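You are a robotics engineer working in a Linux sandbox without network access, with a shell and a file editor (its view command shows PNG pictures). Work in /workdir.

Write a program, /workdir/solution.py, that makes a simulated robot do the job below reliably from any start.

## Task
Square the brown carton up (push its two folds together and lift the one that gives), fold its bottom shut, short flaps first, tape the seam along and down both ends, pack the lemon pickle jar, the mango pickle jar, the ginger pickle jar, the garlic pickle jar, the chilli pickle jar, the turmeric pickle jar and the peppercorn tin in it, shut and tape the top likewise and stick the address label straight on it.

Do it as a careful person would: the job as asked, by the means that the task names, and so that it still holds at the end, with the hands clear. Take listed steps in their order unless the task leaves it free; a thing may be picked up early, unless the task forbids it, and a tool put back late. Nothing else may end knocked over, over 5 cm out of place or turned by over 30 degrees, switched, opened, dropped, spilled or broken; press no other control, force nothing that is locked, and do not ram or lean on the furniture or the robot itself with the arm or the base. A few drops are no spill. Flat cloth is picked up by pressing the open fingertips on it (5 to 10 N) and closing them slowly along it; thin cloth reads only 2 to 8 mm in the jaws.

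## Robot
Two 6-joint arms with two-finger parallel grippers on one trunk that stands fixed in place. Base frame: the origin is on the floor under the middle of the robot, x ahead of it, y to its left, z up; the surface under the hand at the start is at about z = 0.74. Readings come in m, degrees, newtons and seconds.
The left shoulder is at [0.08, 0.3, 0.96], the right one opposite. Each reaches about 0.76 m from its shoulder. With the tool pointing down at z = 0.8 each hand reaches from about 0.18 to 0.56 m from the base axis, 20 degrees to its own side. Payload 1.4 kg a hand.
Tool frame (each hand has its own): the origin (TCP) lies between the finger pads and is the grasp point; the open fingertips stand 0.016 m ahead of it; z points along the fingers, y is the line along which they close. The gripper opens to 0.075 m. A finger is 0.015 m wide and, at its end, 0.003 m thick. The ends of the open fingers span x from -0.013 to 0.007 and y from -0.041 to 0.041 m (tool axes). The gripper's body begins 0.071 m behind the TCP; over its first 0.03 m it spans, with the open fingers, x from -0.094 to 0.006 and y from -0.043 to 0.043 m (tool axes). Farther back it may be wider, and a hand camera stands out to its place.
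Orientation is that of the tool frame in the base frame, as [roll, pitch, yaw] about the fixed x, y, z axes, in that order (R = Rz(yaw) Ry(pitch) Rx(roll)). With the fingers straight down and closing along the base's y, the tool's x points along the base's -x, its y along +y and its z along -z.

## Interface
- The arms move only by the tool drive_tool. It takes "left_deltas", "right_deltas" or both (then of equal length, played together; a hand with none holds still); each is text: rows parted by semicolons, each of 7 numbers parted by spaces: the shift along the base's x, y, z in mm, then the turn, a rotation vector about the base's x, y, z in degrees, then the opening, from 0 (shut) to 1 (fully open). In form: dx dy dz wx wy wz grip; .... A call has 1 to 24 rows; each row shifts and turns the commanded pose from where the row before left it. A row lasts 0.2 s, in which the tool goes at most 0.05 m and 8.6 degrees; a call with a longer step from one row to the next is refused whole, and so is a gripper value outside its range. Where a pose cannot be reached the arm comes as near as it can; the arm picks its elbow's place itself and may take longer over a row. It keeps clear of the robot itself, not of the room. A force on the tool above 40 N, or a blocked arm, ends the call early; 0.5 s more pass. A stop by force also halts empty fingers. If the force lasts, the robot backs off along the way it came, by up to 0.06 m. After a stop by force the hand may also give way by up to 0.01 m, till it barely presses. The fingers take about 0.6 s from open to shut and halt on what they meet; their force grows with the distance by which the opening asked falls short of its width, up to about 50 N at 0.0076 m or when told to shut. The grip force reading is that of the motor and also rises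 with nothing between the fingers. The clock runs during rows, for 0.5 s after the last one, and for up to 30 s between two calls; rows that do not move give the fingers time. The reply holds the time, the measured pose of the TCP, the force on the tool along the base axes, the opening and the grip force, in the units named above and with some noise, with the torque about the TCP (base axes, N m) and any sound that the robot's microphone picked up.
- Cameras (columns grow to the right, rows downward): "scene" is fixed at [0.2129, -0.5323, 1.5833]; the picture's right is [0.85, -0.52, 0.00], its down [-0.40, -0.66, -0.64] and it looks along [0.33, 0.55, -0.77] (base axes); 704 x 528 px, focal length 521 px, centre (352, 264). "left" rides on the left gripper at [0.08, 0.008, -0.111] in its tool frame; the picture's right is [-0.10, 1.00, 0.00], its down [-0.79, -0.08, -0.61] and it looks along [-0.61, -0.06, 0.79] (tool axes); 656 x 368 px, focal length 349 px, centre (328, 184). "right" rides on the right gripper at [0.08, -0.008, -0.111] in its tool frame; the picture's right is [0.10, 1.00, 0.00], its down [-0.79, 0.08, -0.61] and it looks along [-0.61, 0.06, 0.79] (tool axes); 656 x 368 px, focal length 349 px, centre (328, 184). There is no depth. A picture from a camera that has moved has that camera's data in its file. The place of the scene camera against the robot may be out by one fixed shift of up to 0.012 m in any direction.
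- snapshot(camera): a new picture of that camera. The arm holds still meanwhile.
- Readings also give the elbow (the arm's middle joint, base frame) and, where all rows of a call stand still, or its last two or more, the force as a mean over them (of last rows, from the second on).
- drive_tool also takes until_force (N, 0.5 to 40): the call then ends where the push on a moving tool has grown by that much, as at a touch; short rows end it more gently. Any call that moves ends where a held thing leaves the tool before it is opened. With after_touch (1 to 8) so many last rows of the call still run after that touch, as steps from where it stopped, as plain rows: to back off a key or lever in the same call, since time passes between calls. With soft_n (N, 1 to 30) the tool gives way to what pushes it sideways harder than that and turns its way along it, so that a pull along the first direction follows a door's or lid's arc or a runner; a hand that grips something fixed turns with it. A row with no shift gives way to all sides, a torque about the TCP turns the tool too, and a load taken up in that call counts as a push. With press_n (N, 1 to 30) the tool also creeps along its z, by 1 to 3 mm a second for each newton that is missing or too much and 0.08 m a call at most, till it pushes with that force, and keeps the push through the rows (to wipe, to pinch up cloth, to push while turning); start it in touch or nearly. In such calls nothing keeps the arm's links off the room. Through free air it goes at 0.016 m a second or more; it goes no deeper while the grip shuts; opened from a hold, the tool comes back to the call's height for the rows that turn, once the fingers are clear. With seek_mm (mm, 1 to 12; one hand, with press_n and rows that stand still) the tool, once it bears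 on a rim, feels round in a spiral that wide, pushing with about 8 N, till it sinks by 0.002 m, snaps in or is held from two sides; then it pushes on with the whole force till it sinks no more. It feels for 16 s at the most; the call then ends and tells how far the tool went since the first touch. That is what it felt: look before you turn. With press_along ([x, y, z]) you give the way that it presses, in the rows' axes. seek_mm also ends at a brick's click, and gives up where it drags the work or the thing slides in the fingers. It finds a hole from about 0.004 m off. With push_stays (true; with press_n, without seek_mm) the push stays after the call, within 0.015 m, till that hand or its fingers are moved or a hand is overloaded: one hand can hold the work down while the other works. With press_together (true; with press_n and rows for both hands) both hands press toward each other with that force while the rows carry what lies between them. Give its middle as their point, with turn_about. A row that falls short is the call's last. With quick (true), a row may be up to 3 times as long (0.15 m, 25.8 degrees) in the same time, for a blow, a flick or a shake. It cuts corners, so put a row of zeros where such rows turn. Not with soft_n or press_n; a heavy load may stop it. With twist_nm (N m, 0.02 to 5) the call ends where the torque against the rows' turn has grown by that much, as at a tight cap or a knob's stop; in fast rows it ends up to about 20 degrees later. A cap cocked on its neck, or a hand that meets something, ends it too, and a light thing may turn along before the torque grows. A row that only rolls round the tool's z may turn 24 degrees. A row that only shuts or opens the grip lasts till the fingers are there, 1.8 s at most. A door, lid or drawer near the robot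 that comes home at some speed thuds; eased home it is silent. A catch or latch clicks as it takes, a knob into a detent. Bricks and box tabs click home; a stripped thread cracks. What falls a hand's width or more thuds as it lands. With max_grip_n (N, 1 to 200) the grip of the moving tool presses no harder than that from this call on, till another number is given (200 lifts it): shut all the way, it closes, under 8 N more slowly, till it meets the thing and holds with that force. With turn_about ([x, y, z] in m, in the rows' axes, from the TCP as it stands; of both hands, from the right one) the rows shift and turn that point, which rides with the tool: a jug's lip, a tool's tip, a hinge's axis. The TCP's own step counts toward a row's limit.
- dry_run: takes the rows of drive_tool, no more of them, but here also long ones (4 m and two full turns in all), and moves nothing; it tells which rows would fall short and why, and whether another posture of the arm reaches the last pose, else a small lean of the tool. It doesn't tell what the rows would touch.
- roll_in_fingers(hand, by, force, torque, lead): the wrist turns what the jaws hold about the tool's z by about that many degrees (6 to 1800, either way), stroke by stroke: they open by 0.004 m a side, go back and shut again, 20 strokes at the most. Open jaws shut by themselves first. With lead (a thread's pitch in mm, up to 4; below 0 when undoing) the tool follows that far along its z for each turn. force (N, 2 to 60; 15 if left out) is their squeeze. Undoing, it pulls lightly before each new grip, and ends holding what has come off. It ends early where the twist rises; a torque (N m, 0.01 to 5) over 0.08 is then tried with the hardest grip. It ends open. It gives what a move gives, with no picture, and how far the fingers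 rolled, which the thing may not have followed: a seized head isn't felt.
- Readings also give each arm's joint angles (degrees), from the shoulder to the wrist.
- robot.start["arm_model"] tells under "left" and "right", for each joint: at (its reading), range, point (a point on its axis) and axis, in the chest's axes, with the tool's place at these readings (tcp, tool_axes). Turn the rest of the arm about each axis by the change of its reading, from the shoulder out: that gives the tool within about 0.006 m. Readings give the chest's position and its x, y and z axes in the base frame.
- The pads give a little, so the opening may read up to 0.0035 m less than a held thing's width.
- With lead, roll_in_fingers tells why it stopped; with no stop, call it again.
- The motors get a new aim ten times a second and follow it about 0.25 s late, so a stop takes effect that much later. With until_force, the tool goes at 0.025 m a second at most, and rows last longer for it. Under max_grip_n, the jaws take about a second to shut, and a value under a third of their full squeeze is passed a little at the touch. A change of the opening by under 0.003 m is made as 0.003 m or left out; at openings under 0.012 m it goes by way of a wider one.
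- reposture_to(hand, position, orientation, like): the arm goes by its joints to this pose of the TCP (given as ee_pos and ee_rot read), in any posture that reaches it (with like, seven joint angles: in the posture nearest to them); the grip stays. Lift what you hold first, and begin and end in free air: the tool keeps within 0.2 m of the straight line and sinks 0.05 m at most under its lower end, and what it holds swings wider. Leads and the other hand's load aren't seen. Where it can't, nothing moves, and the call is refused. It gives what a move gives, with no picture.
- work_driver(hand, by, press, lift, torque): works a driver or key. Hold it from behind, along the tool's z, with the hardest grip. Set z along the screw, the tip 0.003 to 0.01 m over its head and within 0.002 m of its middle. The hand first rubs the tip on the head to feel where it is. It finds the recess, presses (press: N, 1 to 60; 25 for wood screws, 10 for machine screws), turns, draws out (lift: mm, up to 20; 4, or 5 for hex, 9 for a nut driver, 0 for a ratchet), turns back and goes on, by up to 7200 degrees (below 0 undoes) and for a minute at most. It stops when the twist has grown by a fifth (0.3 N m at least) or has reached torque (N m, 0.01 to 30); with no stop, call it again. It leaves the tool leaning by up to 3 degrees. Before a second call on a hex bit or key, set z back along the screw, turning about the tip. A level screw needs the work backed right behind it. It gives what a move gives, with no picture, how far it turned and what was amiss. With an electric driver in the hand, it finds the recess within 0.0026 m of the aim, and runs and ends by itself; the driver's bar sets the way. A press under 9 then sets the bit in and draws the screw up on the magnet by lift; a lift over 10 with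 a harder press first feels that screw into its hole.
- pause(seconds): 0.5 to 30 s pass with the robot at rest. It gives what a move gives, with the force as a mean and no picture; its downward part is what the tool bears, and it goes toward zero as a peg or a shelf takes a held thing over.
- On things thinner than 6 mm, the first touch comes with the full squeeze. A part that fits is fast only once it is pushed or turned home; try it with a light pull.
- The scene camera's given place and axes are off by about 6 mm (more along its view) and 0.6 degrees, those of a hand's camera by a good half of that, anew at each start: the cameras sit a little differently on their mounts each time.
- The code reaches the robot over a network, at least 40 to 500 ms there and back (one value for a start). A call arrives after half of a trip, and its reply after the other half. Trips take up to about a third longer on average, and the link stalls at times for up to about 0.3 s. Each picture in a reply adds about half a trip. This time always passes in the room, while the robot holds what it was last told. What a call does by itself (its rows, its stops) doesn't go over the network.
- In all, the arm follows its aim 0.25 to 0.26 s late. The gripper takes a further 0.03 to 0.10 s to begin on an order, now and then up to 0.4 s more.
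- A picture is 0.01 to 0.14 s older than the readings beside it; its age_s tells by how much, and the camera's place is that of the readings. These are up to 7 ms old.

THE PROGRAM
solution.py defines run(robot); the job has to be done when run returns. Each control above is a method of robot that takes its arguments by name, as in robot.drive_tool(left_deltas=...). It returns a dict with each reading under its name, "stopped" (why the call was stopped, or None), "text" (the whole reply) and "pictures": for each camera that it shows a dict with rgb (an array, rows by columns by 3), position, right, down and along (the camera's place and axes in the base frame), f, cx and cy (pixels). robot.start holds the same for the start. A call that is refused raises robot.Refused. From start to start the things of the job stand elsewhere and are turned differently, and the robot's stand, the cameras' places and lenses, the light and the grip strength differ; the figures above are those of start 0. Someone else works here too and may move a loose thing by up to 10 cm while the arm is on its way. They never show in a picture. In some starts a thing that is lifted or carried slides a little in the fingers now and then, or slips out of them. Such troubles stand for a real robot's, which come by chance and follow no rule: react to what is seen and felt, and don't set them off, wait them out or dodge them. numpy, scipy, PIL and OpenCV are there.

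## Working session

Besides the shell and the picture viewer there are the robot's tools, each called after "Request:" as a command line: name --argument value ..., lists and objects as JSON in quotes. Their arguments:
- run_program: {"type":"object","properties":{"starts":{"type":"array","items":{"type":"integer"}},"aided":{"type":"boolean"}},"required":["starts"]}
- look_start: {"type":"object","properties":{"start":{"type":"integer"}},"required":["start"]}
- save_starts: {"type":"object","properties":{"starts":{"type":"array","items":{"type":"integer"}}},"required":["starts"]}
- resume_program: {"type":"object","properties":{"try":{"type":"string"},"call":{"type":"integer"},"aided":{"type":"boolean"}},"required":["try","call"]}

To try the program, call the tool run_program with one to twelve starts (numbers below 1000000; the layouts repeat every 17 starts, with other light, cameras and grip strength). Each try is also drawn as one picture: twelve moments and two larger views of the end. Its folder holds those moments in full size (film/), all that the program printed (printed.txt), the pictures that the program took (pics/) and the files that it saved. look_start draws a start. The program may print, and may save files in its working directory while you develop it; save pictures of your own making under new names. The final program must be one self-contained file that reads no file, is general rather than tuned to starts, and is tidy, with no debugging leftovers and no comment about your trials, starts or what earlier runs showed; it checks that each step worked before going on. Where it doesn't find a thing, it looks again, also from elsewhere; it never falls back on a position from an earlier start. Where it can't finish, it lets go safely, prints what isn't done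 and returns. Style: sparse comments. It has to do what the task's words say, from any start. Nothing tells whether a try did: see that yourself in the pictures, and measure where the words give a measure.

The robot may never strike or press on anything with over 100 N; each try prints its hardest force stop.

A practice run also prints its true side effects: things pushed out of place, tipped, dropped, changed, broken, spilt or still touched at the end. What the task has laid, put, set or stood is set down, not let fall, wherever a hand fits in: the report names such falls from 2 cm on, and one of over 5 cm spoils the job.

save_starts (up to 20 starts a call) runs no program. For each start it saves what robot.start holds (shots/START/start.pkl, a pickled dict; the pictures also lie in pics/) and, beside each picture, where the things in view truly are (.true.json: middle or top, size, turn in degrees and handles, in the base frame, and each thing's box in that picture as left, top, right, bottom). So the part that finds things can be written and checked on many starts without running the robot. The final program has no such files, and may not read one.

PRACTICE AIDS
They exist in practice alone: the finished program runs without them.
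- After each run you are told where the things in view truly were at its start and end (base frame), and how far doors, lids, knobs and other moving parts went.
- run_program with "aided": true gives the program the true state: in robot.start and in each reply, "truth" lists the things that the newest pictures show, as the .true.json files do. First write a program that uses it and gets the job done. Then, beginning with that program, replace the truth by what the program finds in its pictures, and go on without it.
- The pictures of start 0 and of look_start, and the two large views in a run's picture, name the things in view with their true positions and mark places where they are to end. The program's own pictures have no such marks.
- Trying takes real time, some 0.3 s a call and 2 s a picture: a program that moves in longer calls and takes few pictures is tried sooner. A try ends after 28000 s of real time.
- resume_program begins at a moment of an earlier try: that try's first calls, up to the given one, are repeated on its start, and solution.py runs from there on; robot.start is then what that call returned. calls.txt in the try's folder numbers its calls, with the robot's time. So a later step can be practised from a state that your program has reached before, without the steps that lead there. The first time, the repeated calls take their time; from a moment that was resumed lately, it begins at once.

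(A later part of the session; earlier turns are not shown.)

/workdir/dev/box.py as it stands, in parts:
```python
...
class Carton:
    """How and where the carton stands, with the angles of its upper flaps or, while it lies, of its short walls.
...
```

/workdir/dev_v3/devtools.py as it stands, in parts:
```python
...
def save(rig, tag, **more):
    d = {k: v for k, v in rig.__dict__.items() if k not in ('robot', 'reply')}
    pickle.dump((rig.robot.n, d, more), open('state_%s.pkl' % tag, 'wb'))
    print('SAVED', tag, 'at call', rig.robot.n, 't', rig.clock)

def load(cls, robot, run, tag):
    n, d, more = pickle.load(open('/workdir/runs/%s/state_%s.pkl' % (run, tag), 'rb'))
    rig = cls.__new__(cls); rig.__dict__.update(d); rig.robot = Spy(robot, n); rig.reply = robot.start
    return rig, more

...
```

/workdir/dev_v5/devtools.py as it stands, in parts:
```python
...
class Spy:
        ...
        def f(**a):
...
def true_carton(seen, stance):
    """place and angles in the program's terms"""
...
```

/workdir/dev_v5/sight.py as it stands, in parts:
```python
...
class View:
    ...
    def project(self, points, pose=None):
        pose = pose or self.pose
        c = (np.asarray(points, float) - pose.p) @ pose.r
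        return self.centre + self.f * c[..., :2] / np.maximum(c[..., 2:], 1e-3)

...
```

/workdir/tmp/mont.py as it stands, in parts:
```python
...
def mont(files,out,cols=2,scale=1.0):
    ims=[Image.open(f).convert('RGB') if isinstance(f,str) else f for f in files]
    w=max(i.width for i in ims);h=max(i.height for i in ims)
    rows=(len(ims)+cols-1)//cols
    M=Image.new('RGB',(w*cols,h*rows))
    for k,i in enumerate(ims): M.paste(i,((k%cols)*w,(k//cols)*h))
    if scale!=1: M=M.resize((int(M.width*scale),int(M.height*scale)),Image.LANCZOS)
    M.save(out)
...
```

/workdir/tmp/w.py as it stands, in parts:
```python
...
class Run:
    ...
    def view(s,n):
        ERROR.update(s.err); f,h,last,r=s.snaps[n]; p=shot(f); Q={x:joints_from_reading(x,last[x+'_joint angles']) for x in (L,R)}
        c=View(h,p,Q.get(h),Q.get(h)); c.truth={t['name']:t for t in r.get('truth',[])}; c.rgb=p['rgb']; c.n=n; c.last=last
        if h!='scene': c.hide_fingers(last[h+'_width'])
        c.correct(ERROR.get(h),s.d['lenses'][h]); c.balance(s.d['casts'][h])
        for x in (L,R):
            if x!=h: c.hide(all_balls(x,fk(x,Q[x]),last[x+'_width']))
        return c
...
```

View /workdir/tmp/m.png

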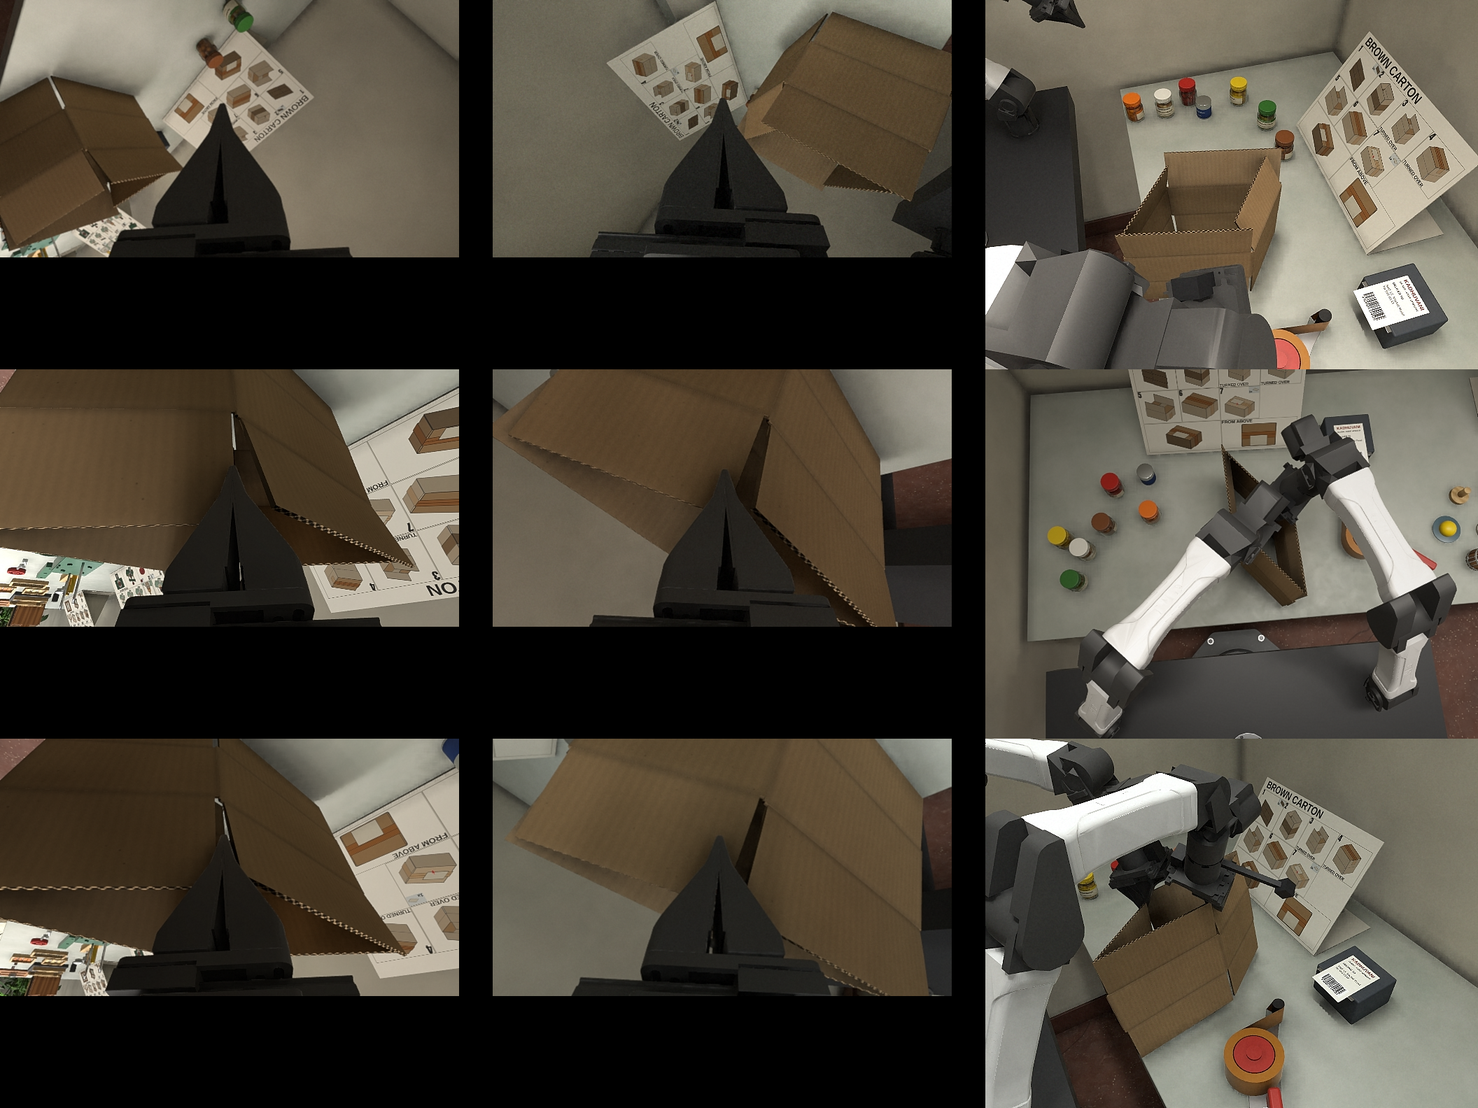

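```bash
cd /workdir; cat runs/093_start12/notes.txt | cut -c1-110 | tail -26; tail -5 runs/093_start0/moves.txt | cut -c1-200; tail -8 runs/093_start0/notes.txt | cut -c1-120; cat dev/jars.py; cd tmp; python - <<'E'
from w import *
r=Run('093_start6')
for n,name,a,rr in r.log:
    T={t['name']:t for t in rr.get('truth',[])}
    if n>355 and 'ginger pickle jar' in T: t=T['ginger pickle jar']; print(n,t['centre'],t.get('tilt'),end=' | ')
E
grep -A8 "^#36[3-9]" ../runs/093_start6/moves.txt | head -9 | cut -c1-150
```

```text
== 0 look the table over: call 0 t 0
#19 carton lying [447, -54] [97.  1.] share 0.97 ERR [-2, 0] 0.5 true [2.]
#19 gun [393, -440] 1 share 0.82 ERR [3, -3] 1.0
#19 label [778, -343] -4 share 0.84 ERR [0, -2] 0.7
== 1 square the carton up: call 19 t 23
#22 lid turmer lean 46 was [0, 1] now [-2, 3]
#36 lid garlic lean 26 was [-1, 1] now [0, 2]
#50 lid lemon  lean 0 was [-2, 2] now [1, 3]
#64 lid chilli lean 26 was [-3, 1] now [-1, 2]
#78 lid ginger lean 0 was [-2, 2] now [0, 2]
#92 lid chilli lean 0 was [-3, 1] now [0, 2]
#106 lid chilli lean 0 was [3, 4] now [0, 3]
#120 lid chilli lean 0 was [0, 3] now [0, 3]
#134 lid chilli lean 0 was [-4, 7] now [0, 2]
#148 lid chilli lean 0 was [-3, 3] now [-1, 3]
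#161 lid chilli lean 0 was [-2, 5] now [0, 2]
#175 lid chilli lean 0 was [-2, 3] now [-1, 2]
#189 lid chilli lean 0 was [-2, 6] now [0, 2]
#203 lid chilli lean 0 was [1, 2] now [-1, 3]
#217 lid chilli lean 0 was [-3, 7] now [2, 2]
#230 lid chilli lean 0 was [1, 4] now [-1, 2]
#244 lid chilli lean 0 was [-2, 6] now [2, 2]
#257 lid chilli lean 0 was [0, 4] now [-1, 2]
#271 lid chilli lean 0 was [-3, 8] now [0, 2]
#285 lid chilli lean 0 was [-1, 2] now [-1, 2]
!! #296 the goods stay in the way [187, 96]
#68 l tip[369, 152, 743] miss[4, -9, 2] F[-1, 5, 7] w0 r tip[426, -99, 900] miss[-10, 18, -2] F[-3, -5, 1] w75
#70 l tip[369, 153, 743] miss[3, -4, -3] F[-1, 3, 6] w0 r tip[413, -52, 917] miss[-3, 10, -3] F[-2, -3, 1] w75
#72 r tip[403, 16, 899] miss[-29, -19, -46] F[-1, 0, 13] w75
#74 l tip[318, 262, 959] miss[1, -1, 1] F[-2, -3, -2] w0
#75 r tip[390, 58, 865] miss[0, 0, 0] F[0, 0, 0] w75
#61 arc 8 0.3729 0.7439 0.7617 moved [-1, 15] [8.]
#63 arc 14 0.3689 0.7445 0.7801 moved [-1, 15] [14.]
#65 arc 25 0.3627 0.7441 0.8147 moved [-1, 16] [28.]
#67 arc 45 0.3447 0.7435 0.8595 moved [-1, 15] [48.]
#69 arc 60 0.3238 0.7431 0.8839 moved [-1, 15] [64.]
#71 arc 80 0.2906 0.7431 0.9004 moved [-2, 14] [82.]
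#73 arc 102 0.2359 0.7431 0.8971 moved [-2, 13] [108.]
!! #75 stopped in row 5 (right hand): the force on the tool passed its limit at 40 N (the readings are from after the st
from box import *

# Places in the carton (along, across), the lean of the hand, and the side to which its camera points.
SLOTS = [(-0.077, 0, 35, X), (0.077, 0, 0, X), (-0.039, 0.047, 0, Y), (-0.039, -0.047, 0, -Y),
         (0.039, 0.047, 0, Y), (0.039, -0.047, 0, -Y), (0.002, 0, 0, X)]
FLOOR = TABLE + 0.009
LEANS = (0, 14, 26, 36, 46, 54)


def jar_block(top):
    return Pose(top * vec(1, 1, 0.5) + Z * TABLE / 2), vec(0.022, 0.022, (top[2] - TABLE) / 2)


def jar_gap(balls, tops):
    """The least distance of balls from standing jars, each given by the middle of its lid."""
    if not len(tops):
        return 1.0
    d = balls[:, None, :3] - np.asarray(tops)
    return (np.hypot(np.maximum(np.hypot(d[..., 0], d[..., 1]) - 0.025, 0), np.maximum(d[..., 2], 0)) - balls[:, 3:]).min()


def jar_grip(hand, top, lean, deep, others, blocks):
    """The best way down to a standing jar at this lean: its merit (1 is roomy) and the poses to look from, pause at and grip in."""
    best = -1.0, None
    for yaw in range(-105, 106, 15) if lean == 0 else range(-45, 46, 15):
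        toward = bearing(top - foot(hand)) + yaw
        pose = Pose(top - Z * (deep + 0.0001 * lean), down(toward, lean))
        path = [Pose(pose.p + (0.035 + 0.0005 * lean) * Z - (0.01 + 0.001 * lean) * pose.r[:, 2], down(toward, 0.7 * lean)),
                pose.shifted(0.035 * Z - 0.01 * pose.r[:, 2]), pose]
        merit = min(min(ik(hand, p)[1] for p in path[1:]) / 10, 1) - 0.0005 * abs(yaw)
        if merit > max(best[0], 0.2):
            balls = np.vstack([all_balls(hand, p, 0.072) for p in path[1:]])
            room = min(jar_gap(balls, others), clearance(balls[:, :3], balls[:, 3], blocks + [TOP, TRUNK]))
            best = max(best, (min(merit, room / 0.016), path), key=lambda way: way[0])
    return best
357 [0.556, 0.31, 0.775] 0 | 358 [0.556, 0.31, 0.775] 0 | 359 [0.556, 0.31, 0.775] 0 | 360 [0.556, 0.31, 0.775] 0 | 361 [0.555, 0.31, 0.775] 1 | 362 [0.554, 0.311, 0.868] 1 | 363 [0.373, -0.001, 0.961] 5 | 364 [0.374, -0.003, 0.874] 3 | 365 [0.37, -0.017, 0.856] 3 | 366 [0.37, -0.02, 0.86] 3 | 367 [0.37, -0.021, 0.862] 3 | 368 [0.368, -0.019, 0.783] 3 | 369 [0.367, -0.016, 0.782] 3 | 370 [0.361, -0.011, 0.781] 8 | 371 [0.361, -0.011, 0.781] 8 | 372 [0.361, -0.011, 0.781] 8 | 373 [0.361, -0.011, 0.781] 8 | 374 [0.361, -0.011, 0.781] 8 | 375 [0.361, -0.011, 0.781] 8 | 391 [0.361, -0.011, 0.781] 8 | 392 [0.361, -0.011, 0.781] 8 | 393 [0.361, -0.011, 0.781] 8 | 394 [0.361, -0.011, 0.781] 8 | 409 [0.361, -0.011, 0.781] 8 | 410 [0.361, -0.011, 0.781] 8 | 411 [0.361, -0.011, 0.781] 8 | 412 [0.361, -0.011, 0.781] 8 | 427 [0.361, -0.011, 0.781] 8 | 428 [0.361, -0.011, 0.781] 8 | 429 [0.361, -0.011, 0.781] 8 | 430 [0.361, -0.011, 0.781] 8 | 431 [0.361, -0.011, 0.781] 8 | 448 [0.361, -0.011, 0.781] 8 | 449 [0.361, -0.011, 0.781] 8 | 450 [0.361, -0.011, 0.781] 8 | 451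 [0.361, -0.011, 0.781] 8 | 452 [0.361, -0.011, 0.781] 8 | 453 [0.361, -0.011, 0.781] 8 | 454 [0.361, -0.011, 0.781] 8 | 455 [0.361, -0.011, 0.781] 8 | 456 [0.361, -0.011, 0.781] 8 | 457 [0.361, -0.011, 0.781] 8 | 458 [0.361, -0.011, 0.781] 8 | 459 [0.361, -0.011, 0.781] 8 | 460 [0.361, -0.011, 0.781] 8 | 461 [0.359, -0.008, 0.768] 90 | 462 [0.358, -0.008, 0.768] 90 | 463 [0.358, -0.008, 0.768] 90 | 464 [0.358, -0.008, 0.768] 90 | 465 [0.358, -0.008, 0.768] 90 | #363 l tip[376, 3, 977] miss[0, -5, 10] F[5, -2, 0] w46
#364 l tip[377, 1, 890] miss[-1, -2, 7] F[3, -2, 0] w46
#365 l tip[372, -13, 872] miss[0, -3, 7] F[1, 0, 0] w46
#366 l tip[371, -16, 877] miss[0, -3, 8] F[-2, 3, -3] w46
#367 l tip[372, -16, 879] miss[0, -2, 8] F[-6, 5, -4] w46
#368 l tip[369, -15, 799] miss[3, -4, 6] F[2, -1, 3] w46
#369 l tip[369, -14, 799] miss[3, -4, 6] F[-1, 1, 1] w57
#370 l tip[376, 0, 933] miss[0, -1, 4] F[-1, 1, -3] w57
#371 l tip[262, 295, 1088] miss[1, 3, 2] F[0, -2, 1] w0 r tip[408, -391, 1087] miss[2, -1, 3] F[1, 0, 2] w0
```

```bash
cd /workdir; cat tmp/fr.py; cat dev/sight.py | sed -n 1,200p
```

```text
from w import *
from k2 import torque
def track(run,lg=None):
    sent={};out=[];dirn={h:np.zeros(6) for h in (L,R)}
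    for n,name,a,r in lg or log(run):
        if 'clock' not in r: continue
        read={h:Pose(r[h+'_ee_pos'],Rotation.from_euler('xyz',r[h+'_ee_rot'],degrees=True).as_matrix()) for h in (L,R)}
        if name=='reposture_to': sent[a['hand']]=Pose(a['position'],Rotation.from_euler('xyz',a['orientation'],degrees=True).as_matrix())
        for h in (L,R):
            if name=='drive_tool' and h+'_deltas' in a and h in sent:
                qs=[ik(h,sent[h],AS_READ)[0]]
                for x in a[h+'_deltas'].split(';'):
                    x=np.array(x.split(),float); sent[h]=Pose(sent[h].p+x[:3]/1000,rexp(np.radians(x[3:6]))@sent[h].r); qs.append(ik(h,sent[h],AS_READ)[0])
                q=joints_from_reading(h,r[h+'_joint angles'])
                if r['stopped']: sent[h]=read[h]
                else: out.append(dict(n=n,h=h,qs=np.array(qs),q=q,w=r[h+'_width'],sent=sent[h],read=read[h],short=any('reach' in k for k in r)))
    return out
if __name__=='__main__':
    for x in track(sys.argv[1]):
        if int(sys.argv[2])<=x['n']<=int(sys.argv[3]) and x['h'][0] in sys.argv[4]:
            print(x['n'],x['h'][0],'q',np.round(x['q']).astype(int),'dq',np.round(x['qs'][-1]-x['qs'][0],1),'lag',np.round(x['qs'][-1]-x['q'],2),mm(x['sent'].p-x['read'].p),'w%.0f'%(x['w']*1e3))
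from motion import *
from shape import *
from scipy import ndimage


def sample(image, uv):
    uv = np.asarray(uv, np.float32)
    if not uv.size:
        return np.zeros(uv.shape[:-1] + image.shape[2:], image.dtype)
    flat = uv.reshape(-1, uv.shape[-2], 2)
    return cv2.remap(image, flat[..., 0], flat[..., 1], cv2.INTER_LINEAR).reshape(uv.shape[:-1] + image.shape[2:])


def plane(x0, x1, y0, y1, z, step):
    xs, ys = np.meshgrid(np.arange(x0, x1, step), np.arange(y0, y1, step), indexing='ij')
    return np.stack([xs, ys, np.full(xs.shape, z)], -1)


def ramp(value, low, high):
    return np.clip((value - low) / (high - low), 0, 1)


class View:
    """A picture, the place it was taken from, and which of its pixels the arms leave free."""

    def __init__(self, name, shot, read=None, joints=None):
        self.name, self.q, self.f, self.centre = name, joints, shot['f'], vec(shot['cx'], shot['cy']) - 0.5
        axes = Rotation.from_matrix(np.column_stack([shot['right'], shot['down'], shot['along']])).as_matrix()
        self.pose = self.given = Pose(shot['position'], axes)
        self.log = np.log(cv2.GaussianBlur(shot['rgb'].astype(np.float32), (0, 0), 0.8) + 12)
        self.usable = np.ones(self.log.shape[:2], np.float32)
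        if joints is not None:
            self.mount = camera_mount(name)
            self.foot = self.given @ (fk(name, read, AS_READ) @ self.mount).inv()

    def correct(self, arm, lens):
        """Puts the camera where it truly was, given the errors of its arm and of its own seat."""
        pose = self.given if self.q is None else self.foot @ fk(self.name, self.q, arm) @ self.mount
        self.pose = pose @ Pose(lens[:3], rexp(lens[3:]))

    def project(self, points, pose=None):
        pose = pose or self.pose
        c = (np.asarray(points, float) - pose.p) @ pose.r
        return self.centre + self.f * c[..., :2] / np.maximum(c[..., 2:], 1e-3)

    def on_plane(self, uv, z):
        ray = self.pose.r @ np.r_[(uv - self.centre) / self.f, 1]
        return self.pose.p + ray * (z - self.pose.p[2]) / ray[2]

    def hide_fingers(self, opening):
        mask = np.zeros(self.usable.shape, np.uint8)
        profile = ((0.001, 0.008, 0.002), (0.015, 0.014, 0.004), (0.03, 0.023, 0.009), (0.045, 0.035, 0.017), (0.06, 0.052, 0.023), (0.08, 0.08, 0.026))
        for side in (-1, 1):
            rings = [[(x, side * (opening / 2 + y), 0.018 - back) for x in (0.007, -reach) for y in (0, rib)] for back, reach, rib in profile]
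            for a, b in zip(rings, rings[1:]):
                cv2.fillConvexPoly(mask, cv2.convexHull(self.project(a + b, self.mount).astype(np.int32)), 1)
        mask[int(0.84 * len(mask)):] = 1
        self.usable[cv2.dilate(mask, np.ones((9, 9), np.uint8)) > 0] = 0

    def hide(self, balls):
        for ball in balls:
            way = (ball[:3] - self.pose.p) @ self.pose.r
            if way[2] > 0.5 * np.linalg.norm(way) > ball[3]:
                size = self.f * (ball[3] + 0.006) * np.linalg.norm(way) / way[2] ** 2
                cv2.circle(self.usable, tuple(int(v) for v in self.project(ball[:3])), int(size), 0, -1)

    def table_colour(self):
        uv = self.project(plane(0.28, 0.7, -0.5, 0.45, TABLE, 0.01))
        seen = sample(self.log, uv)[sample(self.usable, uv) > 0.99]
        grey = seen[(np.ptp(seen, axis=1) < 0.25) & (seen.mean(1) > 4.2)]
        return np.median(grey, 0) if len(grey) > 40 else None

    def balance(self, cast):
        self.log = self.log - (cast - cast.mean()).astype(np.float32)
        self.red, self.yellow = self.log[..., 0] - self.log[..., 1], self.log[..., 1] - self.log[..., 2]
        self.tan = ramp(np.minimum(self.red, self.yellow), 0.07, 0.19)
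        self.crimson = ramp(self.red - self.yellow, 0.1, 0.5)
        self.dark = ramp(float(cast.mean()) - self.log.max(2), 0.45, 0.85)


def discs(view, z, radius, area, least=0.5):
    """Level discs of one even colour: for each the share of its rim that is seen, its middle, radius and colour."""
    grid = plane(*area, z, radius / 14)
    uv = view.project(grid)
    flat, usable = sample(view.log, uv), (sample(view.usable, uv) > 0.99).astype(np.float32)
    gx, gy = (cv2.Sobel(flat, cv2.CV_32F, *d) / 8 for d in ((0, 1), (1, 0)))
    xx, xy, yy = (gx * gx).sum(2), (gx * gy).sum(2), (gy * gy).sum(2)
    ring, seen = np.zeros_like(usable), np.zeros_like(usable)
    for c, s, _ in (heading(a).tolist() for a in range(0, 180, 15)):
        across = np.maximum(xx * c * c + 2 * xy * c * s + yy * s * s, 0)
        edge = np.minimum(np.sqrt(across) - 0.5 * np.sqrt(np.maximum(xx + yy - across, 0)), 0.06) / 0.06
        edge = cv2.dilate(edge * usable, np.ones((3, 3)))
        for reach in (-14, 14):
            back = np.float32([[1, 0, reach * s], [0, 1, reach * c]])
            ring += cv2.warpAffine(edge, back, usable.shape[::-1])
            seen += cv2.warpAffine(usable, back, usable.shape[::-1])
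    core = cv2.getStructuringElement(cv2.MORPH_ELLIPSE, (21, 21)).astype(np.float32)
    rough = cv2.filter2D(np.minimum(np.sqrt(xx + yy), 0.1) * usable, -1, core) / (cv2.filter2D(usable, -1, core) + 1)
    score = cv2.GaussianBlur((ring / np.maximum(seen, 19) - 14 * rough) * usable, (0, 0), 1)
    found = [rim_of(view, point, radius) for point in grid[(score == ndimage.maximum_filter(score, 21)) & (score > 0.33)]]
    return sorted((disc for disc in found if disc[0] > least and 0.78 < disc[2] / radius < 1.2), key=lambda disc: -disc[0])


def rim_of(view, middle, radius):
    around = np.array([heading(a) for a in range(0, 360, 6)])
    radii = np.arange(0.6, 1.4, 0.02) * radius
    for _ in range(2):
        uv = view.project(middle + around[:, None] * radii[:, None])
        strip, usable = sample(view.log, uv), sample(view.usable, uv) > 0.99
        step = np.linalg.norm(ndimage.gaussian_filter1d(strip, 1.5, axis=1, order=1), axis=2) * usable
        peak = (step == ndimage.maximum_filter1d(step, 5, axis=1)) & (step > np.maximum(0.009, 0.2 * step.max(1, keepdims=True)))
        peak[:, [0, -1]] = False
        good = peak.any(1) & usable[np.arange(len(around)), peak.argmax(1) + 1]
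        if good.sum() < 20:
            return 0.0, middle, radius, None
        points, fit = (around * radii[peak.argmax(1), None])[good, :2], vec(0, 0, radius)
        for scale in np.r_[0.15, 0.1, 0.06, 0.04, [0.025] * 6] * radius:
            d = np.linalg.norm(points - fit[:2], axis=1)
            weight = 1 / (1 + ((d - fit[2]) / scale) ** 2)
            rows = np.vstack([np.column_stack([(points - fit[:2]) / d[:, None], np.ones(len(d))]) * weight[:, None], 0.3 * np.eye(3)])
            fit += np.linalg.lstsq(rows, np.r_[(d - fit[2]) * weight, 0, 0, 0.3 * (radius - fit[2])], rcond=None)[0]
        middle = middle + vec(*fit[:2], 0)
    pixel = np.linalg.norm(middle - view.pose.p) / view.f
    share = np.sum(np.abs(d - fit[2]) < max(0.035 * radius, 0.8 * pixel)) / len(around)
    return share, middle, fit[2], np.median(strip[good, :6].reshape(-1, 3), 0)


def silhouette(view, solids, shrink=1):
    """The pixels that convex pieces, each given by its corners, would cover."""
    mask = np.zeros((len(view.usable) // shrink, view.usable.shape[1] // shrink), np.uint8)
    for corners in solids:
        if ((corners - view.pose.p) @ view.pose.r[:, 2]).min() > 0.01:
            uv = np.clip((view.project(corners) + 0.5) / shrink - 0.5, -3000, 3000)
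            cv2.fillConvexPoly(mask, cv2.convexHull(np.round(uv * 16).astype(np.int32)), 1, cv2.LINE_8, 4)
    return mask


def outline_match(view, quads, reach):
    """Pairs the outline of flat pieces with the carton's edge in the picture; returns a function giving the misses in pixels."""
    mask, corners = silhouette(view, quads), view.project(quads)
    pieces, weights, normals = [], [], []
    for k, i in np.ndindex(len(quads), 4):
        along = corners[k, i - 1] - corners[k, i]
        normal = vec(along[1], -along[0]) / (np.linalg.norm(along) + 1e-9)
        for t in np.linspace(0, 1, 2 + int(np.linalg.norm(quads[k, i - 1] - quads[k, i]) / 0.015))[1:-1]:
            pieces.append(k)
            weights.append(np.eye(4)[i] * t + np.eye(4)[i - 1] * (1 - t))
            normals.append(normal * np.sign(normal @ (corners[k, i] - corners[k].mean(0))))
    pieces, weights, normals = np.array(pieces), np.array(weights), np.array(normals)
    uv = view.project(np.einsum('ni,nij->nj', weights, quads[pieces]))
    offsets = np.arange(-reach - 5, reach + 5.1, 0.5)
    at = uv[:, None] + normals[:, None] * offsets[:, None]
    fall = -7.5 * ndimage.gaussian_filter1d(sample(view.tan, at), 3, axis=1, order=1)
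    fall *= (ndimage.minimum_filter1d(sample(view.usable, at), 9, axis=1) > 0.99) & (np.abs(offsets) <= reach)
    best = np.arange(len(uv)), (fall * np.exp(-0.5 * (offsets / reach) ** 2)).argmax(1)
    keep = (fall[best] > 0.45) & (sample(mask, uv + 2 * normals) == 0)
    pieces, weights, normals, uv = pieces[keep], weights[keep], normals[keep], at[best][keep]
    return lambda moved: ((view.project(np.einsum('ni,nij->nj', weights, moved[pieces])) - uv) * normals).sum(1)


def cover(views, shade, model, starts, steps, spread, shrink=2, holes=0):
    """Moves a model till its pieces cover the most pixels of a shade and the fewest others; its last pieces may be holes.

    Returns its merit, its values, and the share of its pixels that agree."""
    images = []
    for view in views:
        size = (view.usable.shape[1] // shrink, len(view.usable) // shrink)
        images.append([cv2.resize(a, size, interpolation=cv2.INTER_AREA) for a in ((getattr(view, shade) - 0.5) * view.usable, view.usable)])

    def masks(v):
        solids = model(v)
        for view in views:
            mask = silhouette(view, solids, shrink).astype(np.float32)
            yield mask - 2 * silhouette(view, solids[-holes:], shrink) if holes else mask

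    def merit(v, start):
        return sum(np.vdot(image, mask) for (image, _), mask in zip(images, masks(v))) * shrink ** 2 - 8 * np.sum(((v - start) / spread) ** 2)

    v = start = max(np.array(starts, float), key=lambda v: merit(v, v))
    best = merit(v, v)
    for scale in (1, 0.5, 0.25, 0.1, 0.04):
        for _ in range(12):
            before = v
            for step in np.diag(steps) * scale:
                for trial in (v + step, v - step):
                    value = merit(trial, start)
                    if value > best:
                        v, best = trial, value
                        break
            if v is before:
                break
            value = merit(2 * v - before, start)
            if value > best:
                v, best = 2 * v - before, value
    seen = sum(np.vdot(usable, np.abs(mask)) for (_, usable), mask in zip(images, masks(v))) * shrink ** 2
    return best, v, 0.5 + merit(v, v) / max(seen, 1000)
```

```bash
cd /workdir/tmp; cat > ov.py <<'E'
from w import *
def fits(run):
    out=[];f=open('/workdir/runs/%s/fits.pkl'%run,'rb')
    while True:
        try: out.append(pickle.load(f))
        except EOFError: return out
def views_of(r,fit):
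    vs=[]
    for n,pose,us in zip(*fit[:3]):
        v=r.view(n); v.pose=pose; v.usable=np.unpackbits(us)[:v.usable.size].reshape(v.usable.shape).astype(np.float32); vs.append(v)
    return vs
def draw(v,cartons):
    im=Image.fromarray((v.rgb*(0.6+0.4*v.usable[...,None])).astype(np.uint8)); im=im.resize((im.width*2,im.height*2)); d=ImageDraw.Draw(im)
    for c,col in cartons:
        for q in c.quads:
            p=v.project(q)*2+0.5; d.line([tuple(x) for x in np.r_[p,p[:1]]],fill=col)
    return im
if __name__=='__main__':
    run=sys.argv[1]; r=Run(run); F=fits(run); fit=min(F,key=lambda f:abs(f[0][-1]-int(sys.argv[2]))); vs=views_of(r,fit); st=fit[3][-1][0]
    t=np.nan_to_num(true_carton(fit[-1],st)); c=Carton(st,t[:3],t[3:]); print(t); fs=[]
    for k,v in enumerate(vs):
        im=draw(v,[(c,'lime')]); p=v.project(c.frame.p)*2; im.crop((p[0]-330,p[1]-300,p[0]+330,p[1]+300)).save('ov%d.png'%k); fs.append('ov%d.png'%k)
    mont(fs,'m.png',3,0.8)
E
python ov.py 093_start6 329
```

```text
[  0.376   0.036 141.142  -0.9    -1.3    -0.5     0.5  ]
```

View /workdir/tmp/m.png

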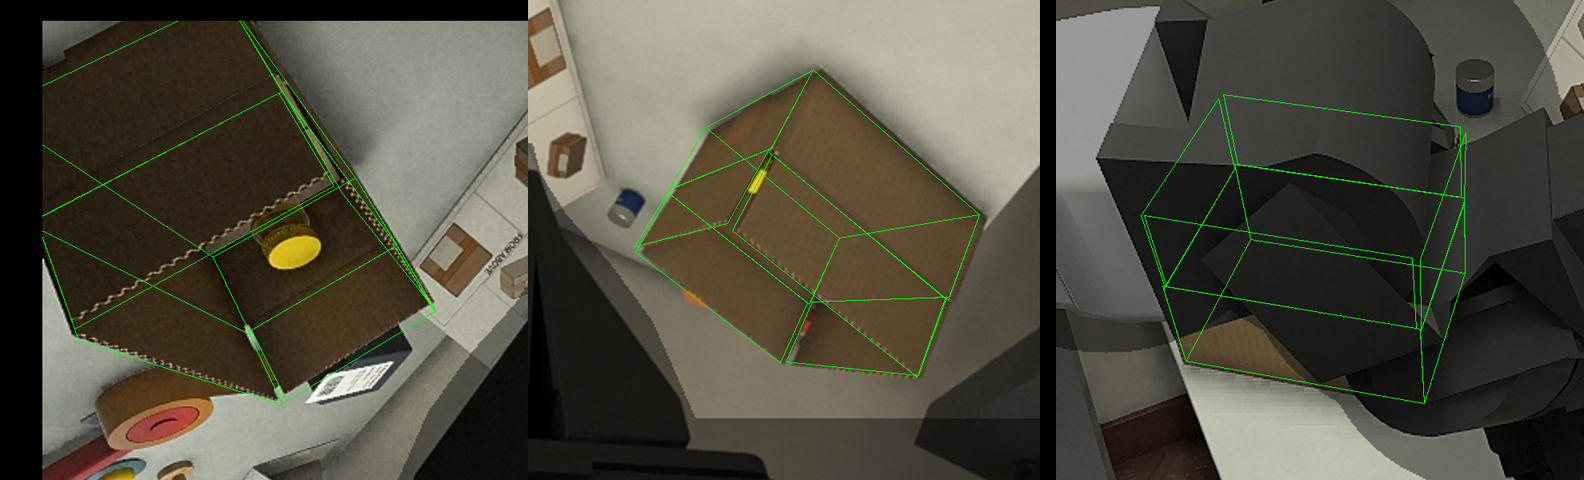

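```bash
cd /workdir/dev; wc -l *.py; cat kin.py shape.py
```

```text
   93 box.py
  133 devtools.py
  254 eyes.py
   41 gun.py
   35 jars.py
  650 job.py
  214 kin.py
    7 layouts.py
  155 motion.py
  140 shape.py
  196 sight.py
   25 viz.py
 1943 total
import math
import numpy as np
import cv2
from scipy.spatial.transform import Rotation
from scipy.optimize import least_squares

L, R = 'left', 'right'
SIDE = {L: 1.0, R: -1.0}
OTHER = {L: R, R: L}
X, Y, Z = np.eye(3)
TABLE = 0.74


def vec(*a):
    return np.array(a, float)


def unit(v):
    v = np.asarray(v, float)
    return v / np.linalg.norm(v)


def rot(axis, deg):
    return Rotation.from_rotvec(unit(axis) * math.radians(deg)).as_matrix()


def rexp(v):
    return Rotation.from_rotvec(v).as_matrix()


def rlog(m):
    return Rotation.from_matrix(m).as_rotvec()


def angle_between(a, b):
    return math.degrees(np.linalg.norm(rlog(a @ b.T)))


def wrap(deg, period=360.0):
    return (deg + period / 2) % period - period / 2


def heading(deg):
    return vec(math.cos(math.radians(deg)), math.sin(math.radians(deg)), 0)


def bearing(v):
    return math.degrees(math.atan2(v[1], v[0]))


def tool_axes(z, x):
    """Tool orientation with the fingers along z and the camera side toward x."""
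    z = unit(z)
    x = unit(np.asarray(x, float) - z * np.dot(x, z))
    return np.column_stack([x, np.cross(z, x), z])


def down(yaw=0.0, lean=0.0):
    """Fingers down, the hand's back toward `yaw`, the fingertips leaning `lean` degrees that way."""
    return rot(Z, yaw) @ rot(Y, -lean) @ tool_axes(-Z, -X)


class Pose:
    def __init__(self, p=(0, 0, 0), r=None):
        self.p = np.array(p, float)
        self.r = np.eye(3) if r is None else np.array(r, float)

    def __matmul__(self, o):
        if isinstance(o, Pose):
            return Pose(self.p + self.r @ o.p, self.r @ o.r)
        return np.asarray(o, float) @ self.r.T + self.p

    def inv(self):
        return Pose(-self.r.T @ self.p, self.r.T)

    def shifted(self, v):
        return Pose(self.p + v, self.r)

    def turned(self, m, about=None):
        c = self.p if about is None else np.asarray(about, float)
        return Pose(c + m @ (self.p - c), m @ self.r)

    def toward(self, o, t):
        return Pose(self.p + t * (o.p - self.p), rexp(t * rlog(o.r @ self.r.T)) @ self.r)

    def __repr__(self):
        return 'Pose(%s, z%s x%s)' % (np.round(self.p, 4), np.round(self.r[:, 2], 3), np.round(self.r[:, 0], 3))


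# Joints: base yaw (to the left), shoulder, elbow, wrist pitch, wrist yaw (to the left), roll.
UPPER, FORE, FORE_TILT, WRIST = 0.264, math.hypot(0.245, 0.06), math.degrees(math.atan2(0.06, 0.245)), 0.074
WRIST_TO_TCP, TIP = vec(0.044, 0, 0.1663), vec(-0.003, 0, 0.016)
Q_LOW = vec(-148, -88, 2, -88, -88, -118)
Q_HIGH = vec(148, 118, 175, 88, 88, 118)
BACKLASH = vec(0.155, 0.06, 0.03, 0.03, 0.07, 0.06)

# How far each arm's joints (degrees) and foot (m) lie from where they are read, and whether it sags; the survey finds it.
AS_READ = np.zeros(10)
ERROR = {L: AS_READ, R: AS_READ}


def joints_from_reading(hand, a):
    s = -SIDE[hand]
    return vec(s * a[0], a[1], a[3], a[4], -s * (a[5] - 90), s * a[6])


def reading_from_joints(hand, q):
    s = -SIDE[hand]
    return [s * q[0], q[1], 0.0, q[2], q[3], 90 - s * q[4], s * q[5]]


def _turn(i, deg):
    c, s = math.cos(math.radians(deg)), math.sin(math.radians(deg))
    if i == 0:
        return np.array([[1, 0, 0], [0, c, -s], [0, s, c]])
    if i == 1:
        return np.array([[c, 0, s], [0, 1, 0], [-s, 0, c]])
    return np.array([[c, -s, 0], [s, c, 0], [0, 0, 1]])


def foot(hand):
    return vec(0.06, 0.3 * SIDE[hand], 0.96)


def offsets(q, error):
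    sag = vec(0, 0.4 * math.sin(math.radians(q[1])) - 0.25, 0, 0.75 * math.sin(math.radians(q[1] + q[2] + q[3])), 0, 0)
    return error[:6] + error[9] * sag


def chain(hand, q, error=None):
    """The tool's pose, and a point on and the direction of each joint's axis."""
    error = ERROR[hand] if error is None else error
    q, base = q + offsets(q, error), foot(hand) + error[6:9]
    r1 = _turn(2, q[0])
    shoulder = base + 0.02 * r1[:, 0]
    r2 = r1 @ _turn(1, q[1])
    elbow = shoulder + UPPER * r2[:, 2]
    r3 = r2 @ _turn(1, q[2] - 90)
    pitch = elbow + r3 @ vec(0.245, 0, 0.06)
    r4 = r3 @ _turn(1, q[3])
    wrist = pitch + WRIST * r4[:, 0]
    r5 = r4 @ _turn(2, q[4])
    r6 = r5 @ _turn(0, q[5]) @ np.array([[0, 0, 1], [0, 1, 0], [-1, 0, 0]])
    points = np.array([base, shoulder, elbow, pitch, wrist, wrist])
    axes = np.array([Z, r1[:, 1], r1[:, 1], r1[:, 1], r4[:, 2], r5[:, 0]])
    return Pose(wrist + r6 @ WRIST_TO_TCP, r6), points, axes


def fk(hand, q, error=None):
    return chain(hand, q, error)[0]


def ik(hand, pose, error=None):
    """Joint angles for a pose and the margin to the nearest joint limit in degrees (negative: out of reach)."""
    error = ERROR[hand] if error is None else error
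    w = pose.p - pose.r @ WRIST_TO_TCP - foot(hand) - error[6:9]
    q1 = bearing(w)
    m = _turn(2, -q1) @ pose.r
    zx, zy, zz = m[:, 2]
    q5 = math.degrees(math.asin(max(-1.0, min(1.0, zy))))
    dip = math.degrees(math.atan2(-zz, zx))
    a = math.hypot(w[0], w[1]) - 0.02 - WRIST * math.cos(math.radians(dip))
    b = w[2] + WRIST * math.sin(math.radians(dip))
    d = math.hypot(a, b)
    c = (d * d - UPPER ** 2 - FORE ** 2) / (2 * UPPER * FORE)
    bend = math.acos(max(-1.0, min(1.0, c)))
    q2 = math.degrees(math.atan2(a, b) - math.atan2(FORE * math.sin(bend), UPPER + FORE * math.cos(bend)))
    q3 = math.degrees(bend) + FORE_TILT
    q4 = wrap(dip + 90 - q2 - q3)
    rest = (_turn(1, dip) @ _turn(2, q5)).T @ m
    q6 = math.degrees(math.atan2(rest[2, 1], rest[1, 1]))
    q = vec(q1, q2, q3, q4, q5, q6)
    q = q - offsets(q - error[:6], error)
    margin = min((q - Q_LOW).min(), (Q_HIGH - q).min(), (UPPER + FORE - 0.004 - d) * 500)
    return q, margin


def jacobian(hand, q, point=None):
    pose, points, axes = chain(hand, q)
    p = pose.p if point is None else point
    return np.vstack([np.cross(axes, p - points).T, axes.T])


def tip_pose(point, r, tip=TIP):
    """The tool's pose that puts the fingertips at a point."""
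    return Pose(np.asarray(point, float) - r @ tip, r)


STIFFNESS = vec(80, 80, 80, 20, 10, 10)


def friction(q):
    """How many degrees each joint stays behind its command; the shoulder's grow with its load."""
    return vec(0.22, 0.5 + 0.65 * math.sin(math.radians(q[1])), 0.55, 0.3, 0.4, 0.35)


def loaded(hand, pose, force, point=None):
    """The command that makes the soft arm push with a force while it stands at the pose."""
    q = ik(hand, pose)[0]
    torque = jacobian(hand, q, point)[:3].T @ np.asarray(force, float)
    return fk(hand, q + np.degrees(torque / STIFFNESS))


def camera_mount(hand):
    s = SIDE[hand]
    axes = np.column_stack([(-0.097 * s, 0.995, 0), (-0.788, -0.077 * s, -0.611), (-0.608, -0.06 * s, 0.792)])
    return Pose((0.0803, 0.008 * s, -0.110), Rotation.from_matrix(axes).as_matrix())


def viewing(hand, eye, target, below):
    """The tool's pose that puts its camera at `eye`, looking at `target`, the picture's down toward `below`."""
    along = unit(np.asarray(target, float) - eye)
    d = unit(np.asarray(below, float) - along * np.dot(below, along))
    return Pose(eye, np.column_stack([np.cross(d, along), d, along])) @ camera_mount(hand).inv()
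from kin import *
import functools
import heapq
import itertools

TRUNK = (Pose((0.045, 0, 0.86)), vec(0.115, 0.48, 0.03))
TOP = (Pose((0.5, 0, TABLE - 0.5)), vec(0.34, 1.0, 0.5))
NO_BALLS = np.zeros((0, 4))


@functools.lru_cache(None)
def tool_balls(opening):
    """Balls (x, y, z, radius) that cover the gripper and its camera, in the tool's frame."""
    balls = []
    for side in (-1, 1):
        for back, reach, rib in ((0.002, 0.008, 0.003), (0.015, 0.014, 0.005), (0.03, 0.023, 0.008), (0.045, 0.035, 0.012),
                                 (0.06, 0.052, 0.016), (0.078, 0.08, 0.02)):
            r = rib / 2 + 0.001
            balls += [(x, side * (opening + rib) / 2, 0.016 - back, r) for x in np.linspace(0.007 - r, r - reach, 2 + int(reach / 0.02))]
    balls += [(x, y, -0.086, 0.016) for x in (-0.009, -0.044, -0.079) for y in (-0.03, 0, 0.03)]
    balls += [(-0.044, 0, z, 0.036) for z in (-0.11, -0.14, -0.166)]
    return np.array(balls + [(0.02, 0, -0.11, 0.008), (0.045, 0, -0.11, 0.008), (0.08, 0, -0.111, 0.02)])


def moved(pose, balls):
    return np.column_stack([pose @ balls[:, :3], balls[:, 3]])


def hand_balls(pose, opening):
    return moved(pose, tool_balls(round(opening, 3)))


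def link_balls(points, axes):
    _, shoulder, elbow, pitch, wrist, _ = points
    knee = elbow + 0.06 * np.cross(rot(axes[2], FORE_TILT) @ unit(pitch - elbow), axes[2])
    balls = [(*(shoulder + (elbow - shoulder) * t), 0.045) for t in (0.3, 0.55, 0.8, 1.0)]
    balls += [(*(knee + (pitch - knee) * t), 0.04) for t in (0.15, 0.45, 0.75)]
    return np.array(balls + [(*pitch, 0.045), (*(pitch + wrist) / 2, 0.045), (*wrist, 0.045), (*(wrist + 0.06 * axes[4]), 0.04)])


def arm_balls(hand, pose):
    return link_balls(*chain(hand, ik(hand, pose)[0])[1:])


def all_balls(hand, pose, opening=0.0):
    return np.vstack([hand_balls(pose, opening), arm_balls(hand, pose)])


def gap(a, b):
    return (np.linalg.norm(a[:, None, :3] - b[None, :, :3], axis=2) - a[:, None, 3] - b[None, :, 3]).min()


def clearance(points, radii, blocks):
    """The least distance of balls from blocks, each a frame and its half sizes."""
    origins, axes, halves = (np.array(part) for part in zip(*((f.p, f.r, half) for f, half in blocks)))
    d = np.abs(np.einsum('...nbi,bij->...nbj', points[..., None, :] - origins, axes)) - halves
    return (np.linalg.norm(np.maximum(d, 0), axis=-1) + np.minimum(d.max(-1), 0) - radii[:, None]).min((-1, -2))


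def beyond(point, normal):
    """The half space on the far side of an upright plane, as a block."""
    return Pose(point + normal, np.column_stack([normal, np.cross(Z, normal), Z])), vec(1, 2, 2)


def board(front, left=0.24):
    """The instruction board at the back of the table, as a block."""
    return Pose((front + 0.25, (left - 0.24) / 2, 0.9), rot(Y, 8)), vec(0.23, (left + 0.24) / 2, 0.18)


def eased(hand, pose, margin=8.0, about=TIP):
    """The pose, turned about a point of the tool as little as keeps the joints off their limits and the camera off the trunk."""
    def lack(turned):
        q, least = ik(hand, turned)
        lens = np.maximum(np.abs(turned @ vec(0.08, 0, -0.111) - TRUNK[0].p) - TRUNK[1], 0)
        return np.maximum(margin - np.r_[q - Q_LOW, Q_HIGH - q, least, 600 * (np.linalg.norm(lens) - 0.036)], 0)

    def misfit(v):
        return np.r_[np.degrees(v), 8 * lack(pose.turned(rexp(v), pose @ about))]

    if not lack(pose).any():
        return pose
    return pose.turned(rexp(least_squares(misfit, np.zeros(3), x_scale=0.1, max_nfev=40).x), pose @ about)


def route(hand, start, goal, blocks, other, opening, held=NO_BALLS, spare=0.025):
    """Poses to swing through from start to goal, clear of the blocks and the other arm; None if there is no way."""
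    carried = np.vstack([tool_balls(round(opening, 3)), held])
    weight = vec(1, 1, 0.7, 0.4, 0.35, 0.25)

    def room(q):
        pose, points, axes = chain(hand, q)
        arm = link_balls(points, axes)
        balls = np.vstack([moved(pose, carried), arm[4:]])
        free = min(clearance(balls[:, :3], balls[:, 3], blocks + [TRUNK, TOP]), gap(np.vstack([balls, arm[:4]]), other) - 0.025)
        return min(free, gap(balls[:len(carried)], arm[:3]))

    ends = [ik(hand, pose)[0] for pose in (start, goal)]
    near = [min(room(q), spare) - 0.002 for q in ends]
    if gap(moved(goal, carried), other) < 0:
        return None

    def fits(q):
        return room(q) > min([spare] + [least + 0.0008 * np.linalg.norm((q - end) * weight) for least, end in zip(near, ends)])

    def clear(a, b):
        ts = np.linspace(0, 1, 3 + int(np.linalg.norm((b - a) * weight) / 2.2))[1:-1]
        return all(fits(a + (b - a) * t) for t in ts[np.argsort(np.arange(len(ts)) * 0.618 % 1)])

    if clear(*ends):
        return [goal]
    nodes, random = list(ends), np.random.default_rng(0)
    for pose, q in zip((start, goal), ends):
        away = [d * way for d in (0.04, 0.09, 0.15) for way in (Z, -pose.r[:, 2], unit(Z - pose.r[:, 2] + 1e-6))]
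        nodes += [ik(hand, pose.shifted(v))[0] for v in away] + [q - vec(0, d, 0, 0, 0, 0) for d in (12, 24, 36)]
    known = {}
    for batch in range(4):
        for _ in range(40 * batch):
            t = random.choice([0, random.random(), 1])
            nodes.append(ends[0] + (ends[1] - ends[0]) * t + random.normal((0, -18, 0, 0, 0, 0), 15) * random.random() * 1.6)
        nodes = ends + [q for q in nodes[2:] if min((q - Q_LOW).min(), (Q_HIGH - q).min()) > 5 and fits(q)]
        length = np.linalg.norm((np.array(nodes)[:, None] - np.array(nodes)) * weight, axis=2) + 6
        queue, done = [(0.0, 0.0, [0])], set()
        while queue:
            _, cost, path = heapq.heappop(queue)
            i = path[-1]
            if i in done:
                continue
            if i:
                key = (tuple(nodes[path[-2]]), tuple(nodes[i]))
                if key not in known:
                    known[key] = clear(nodes[path[-2]], nodes[i])
                if not known[key]:
                    continue
            if i == 1:
                return [fk(hand, nodes[k]) for k in path[1:-1]] + [goal]
            done.add(i)
            for k in np.r_[1, np.argsort(length[i])[1:14]]:
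                if k not in done:
                    heapq.heappush(queue, (cost + length[i, k] + length[k, 1], cost + length[i, k], path + [k]))
    return None
```

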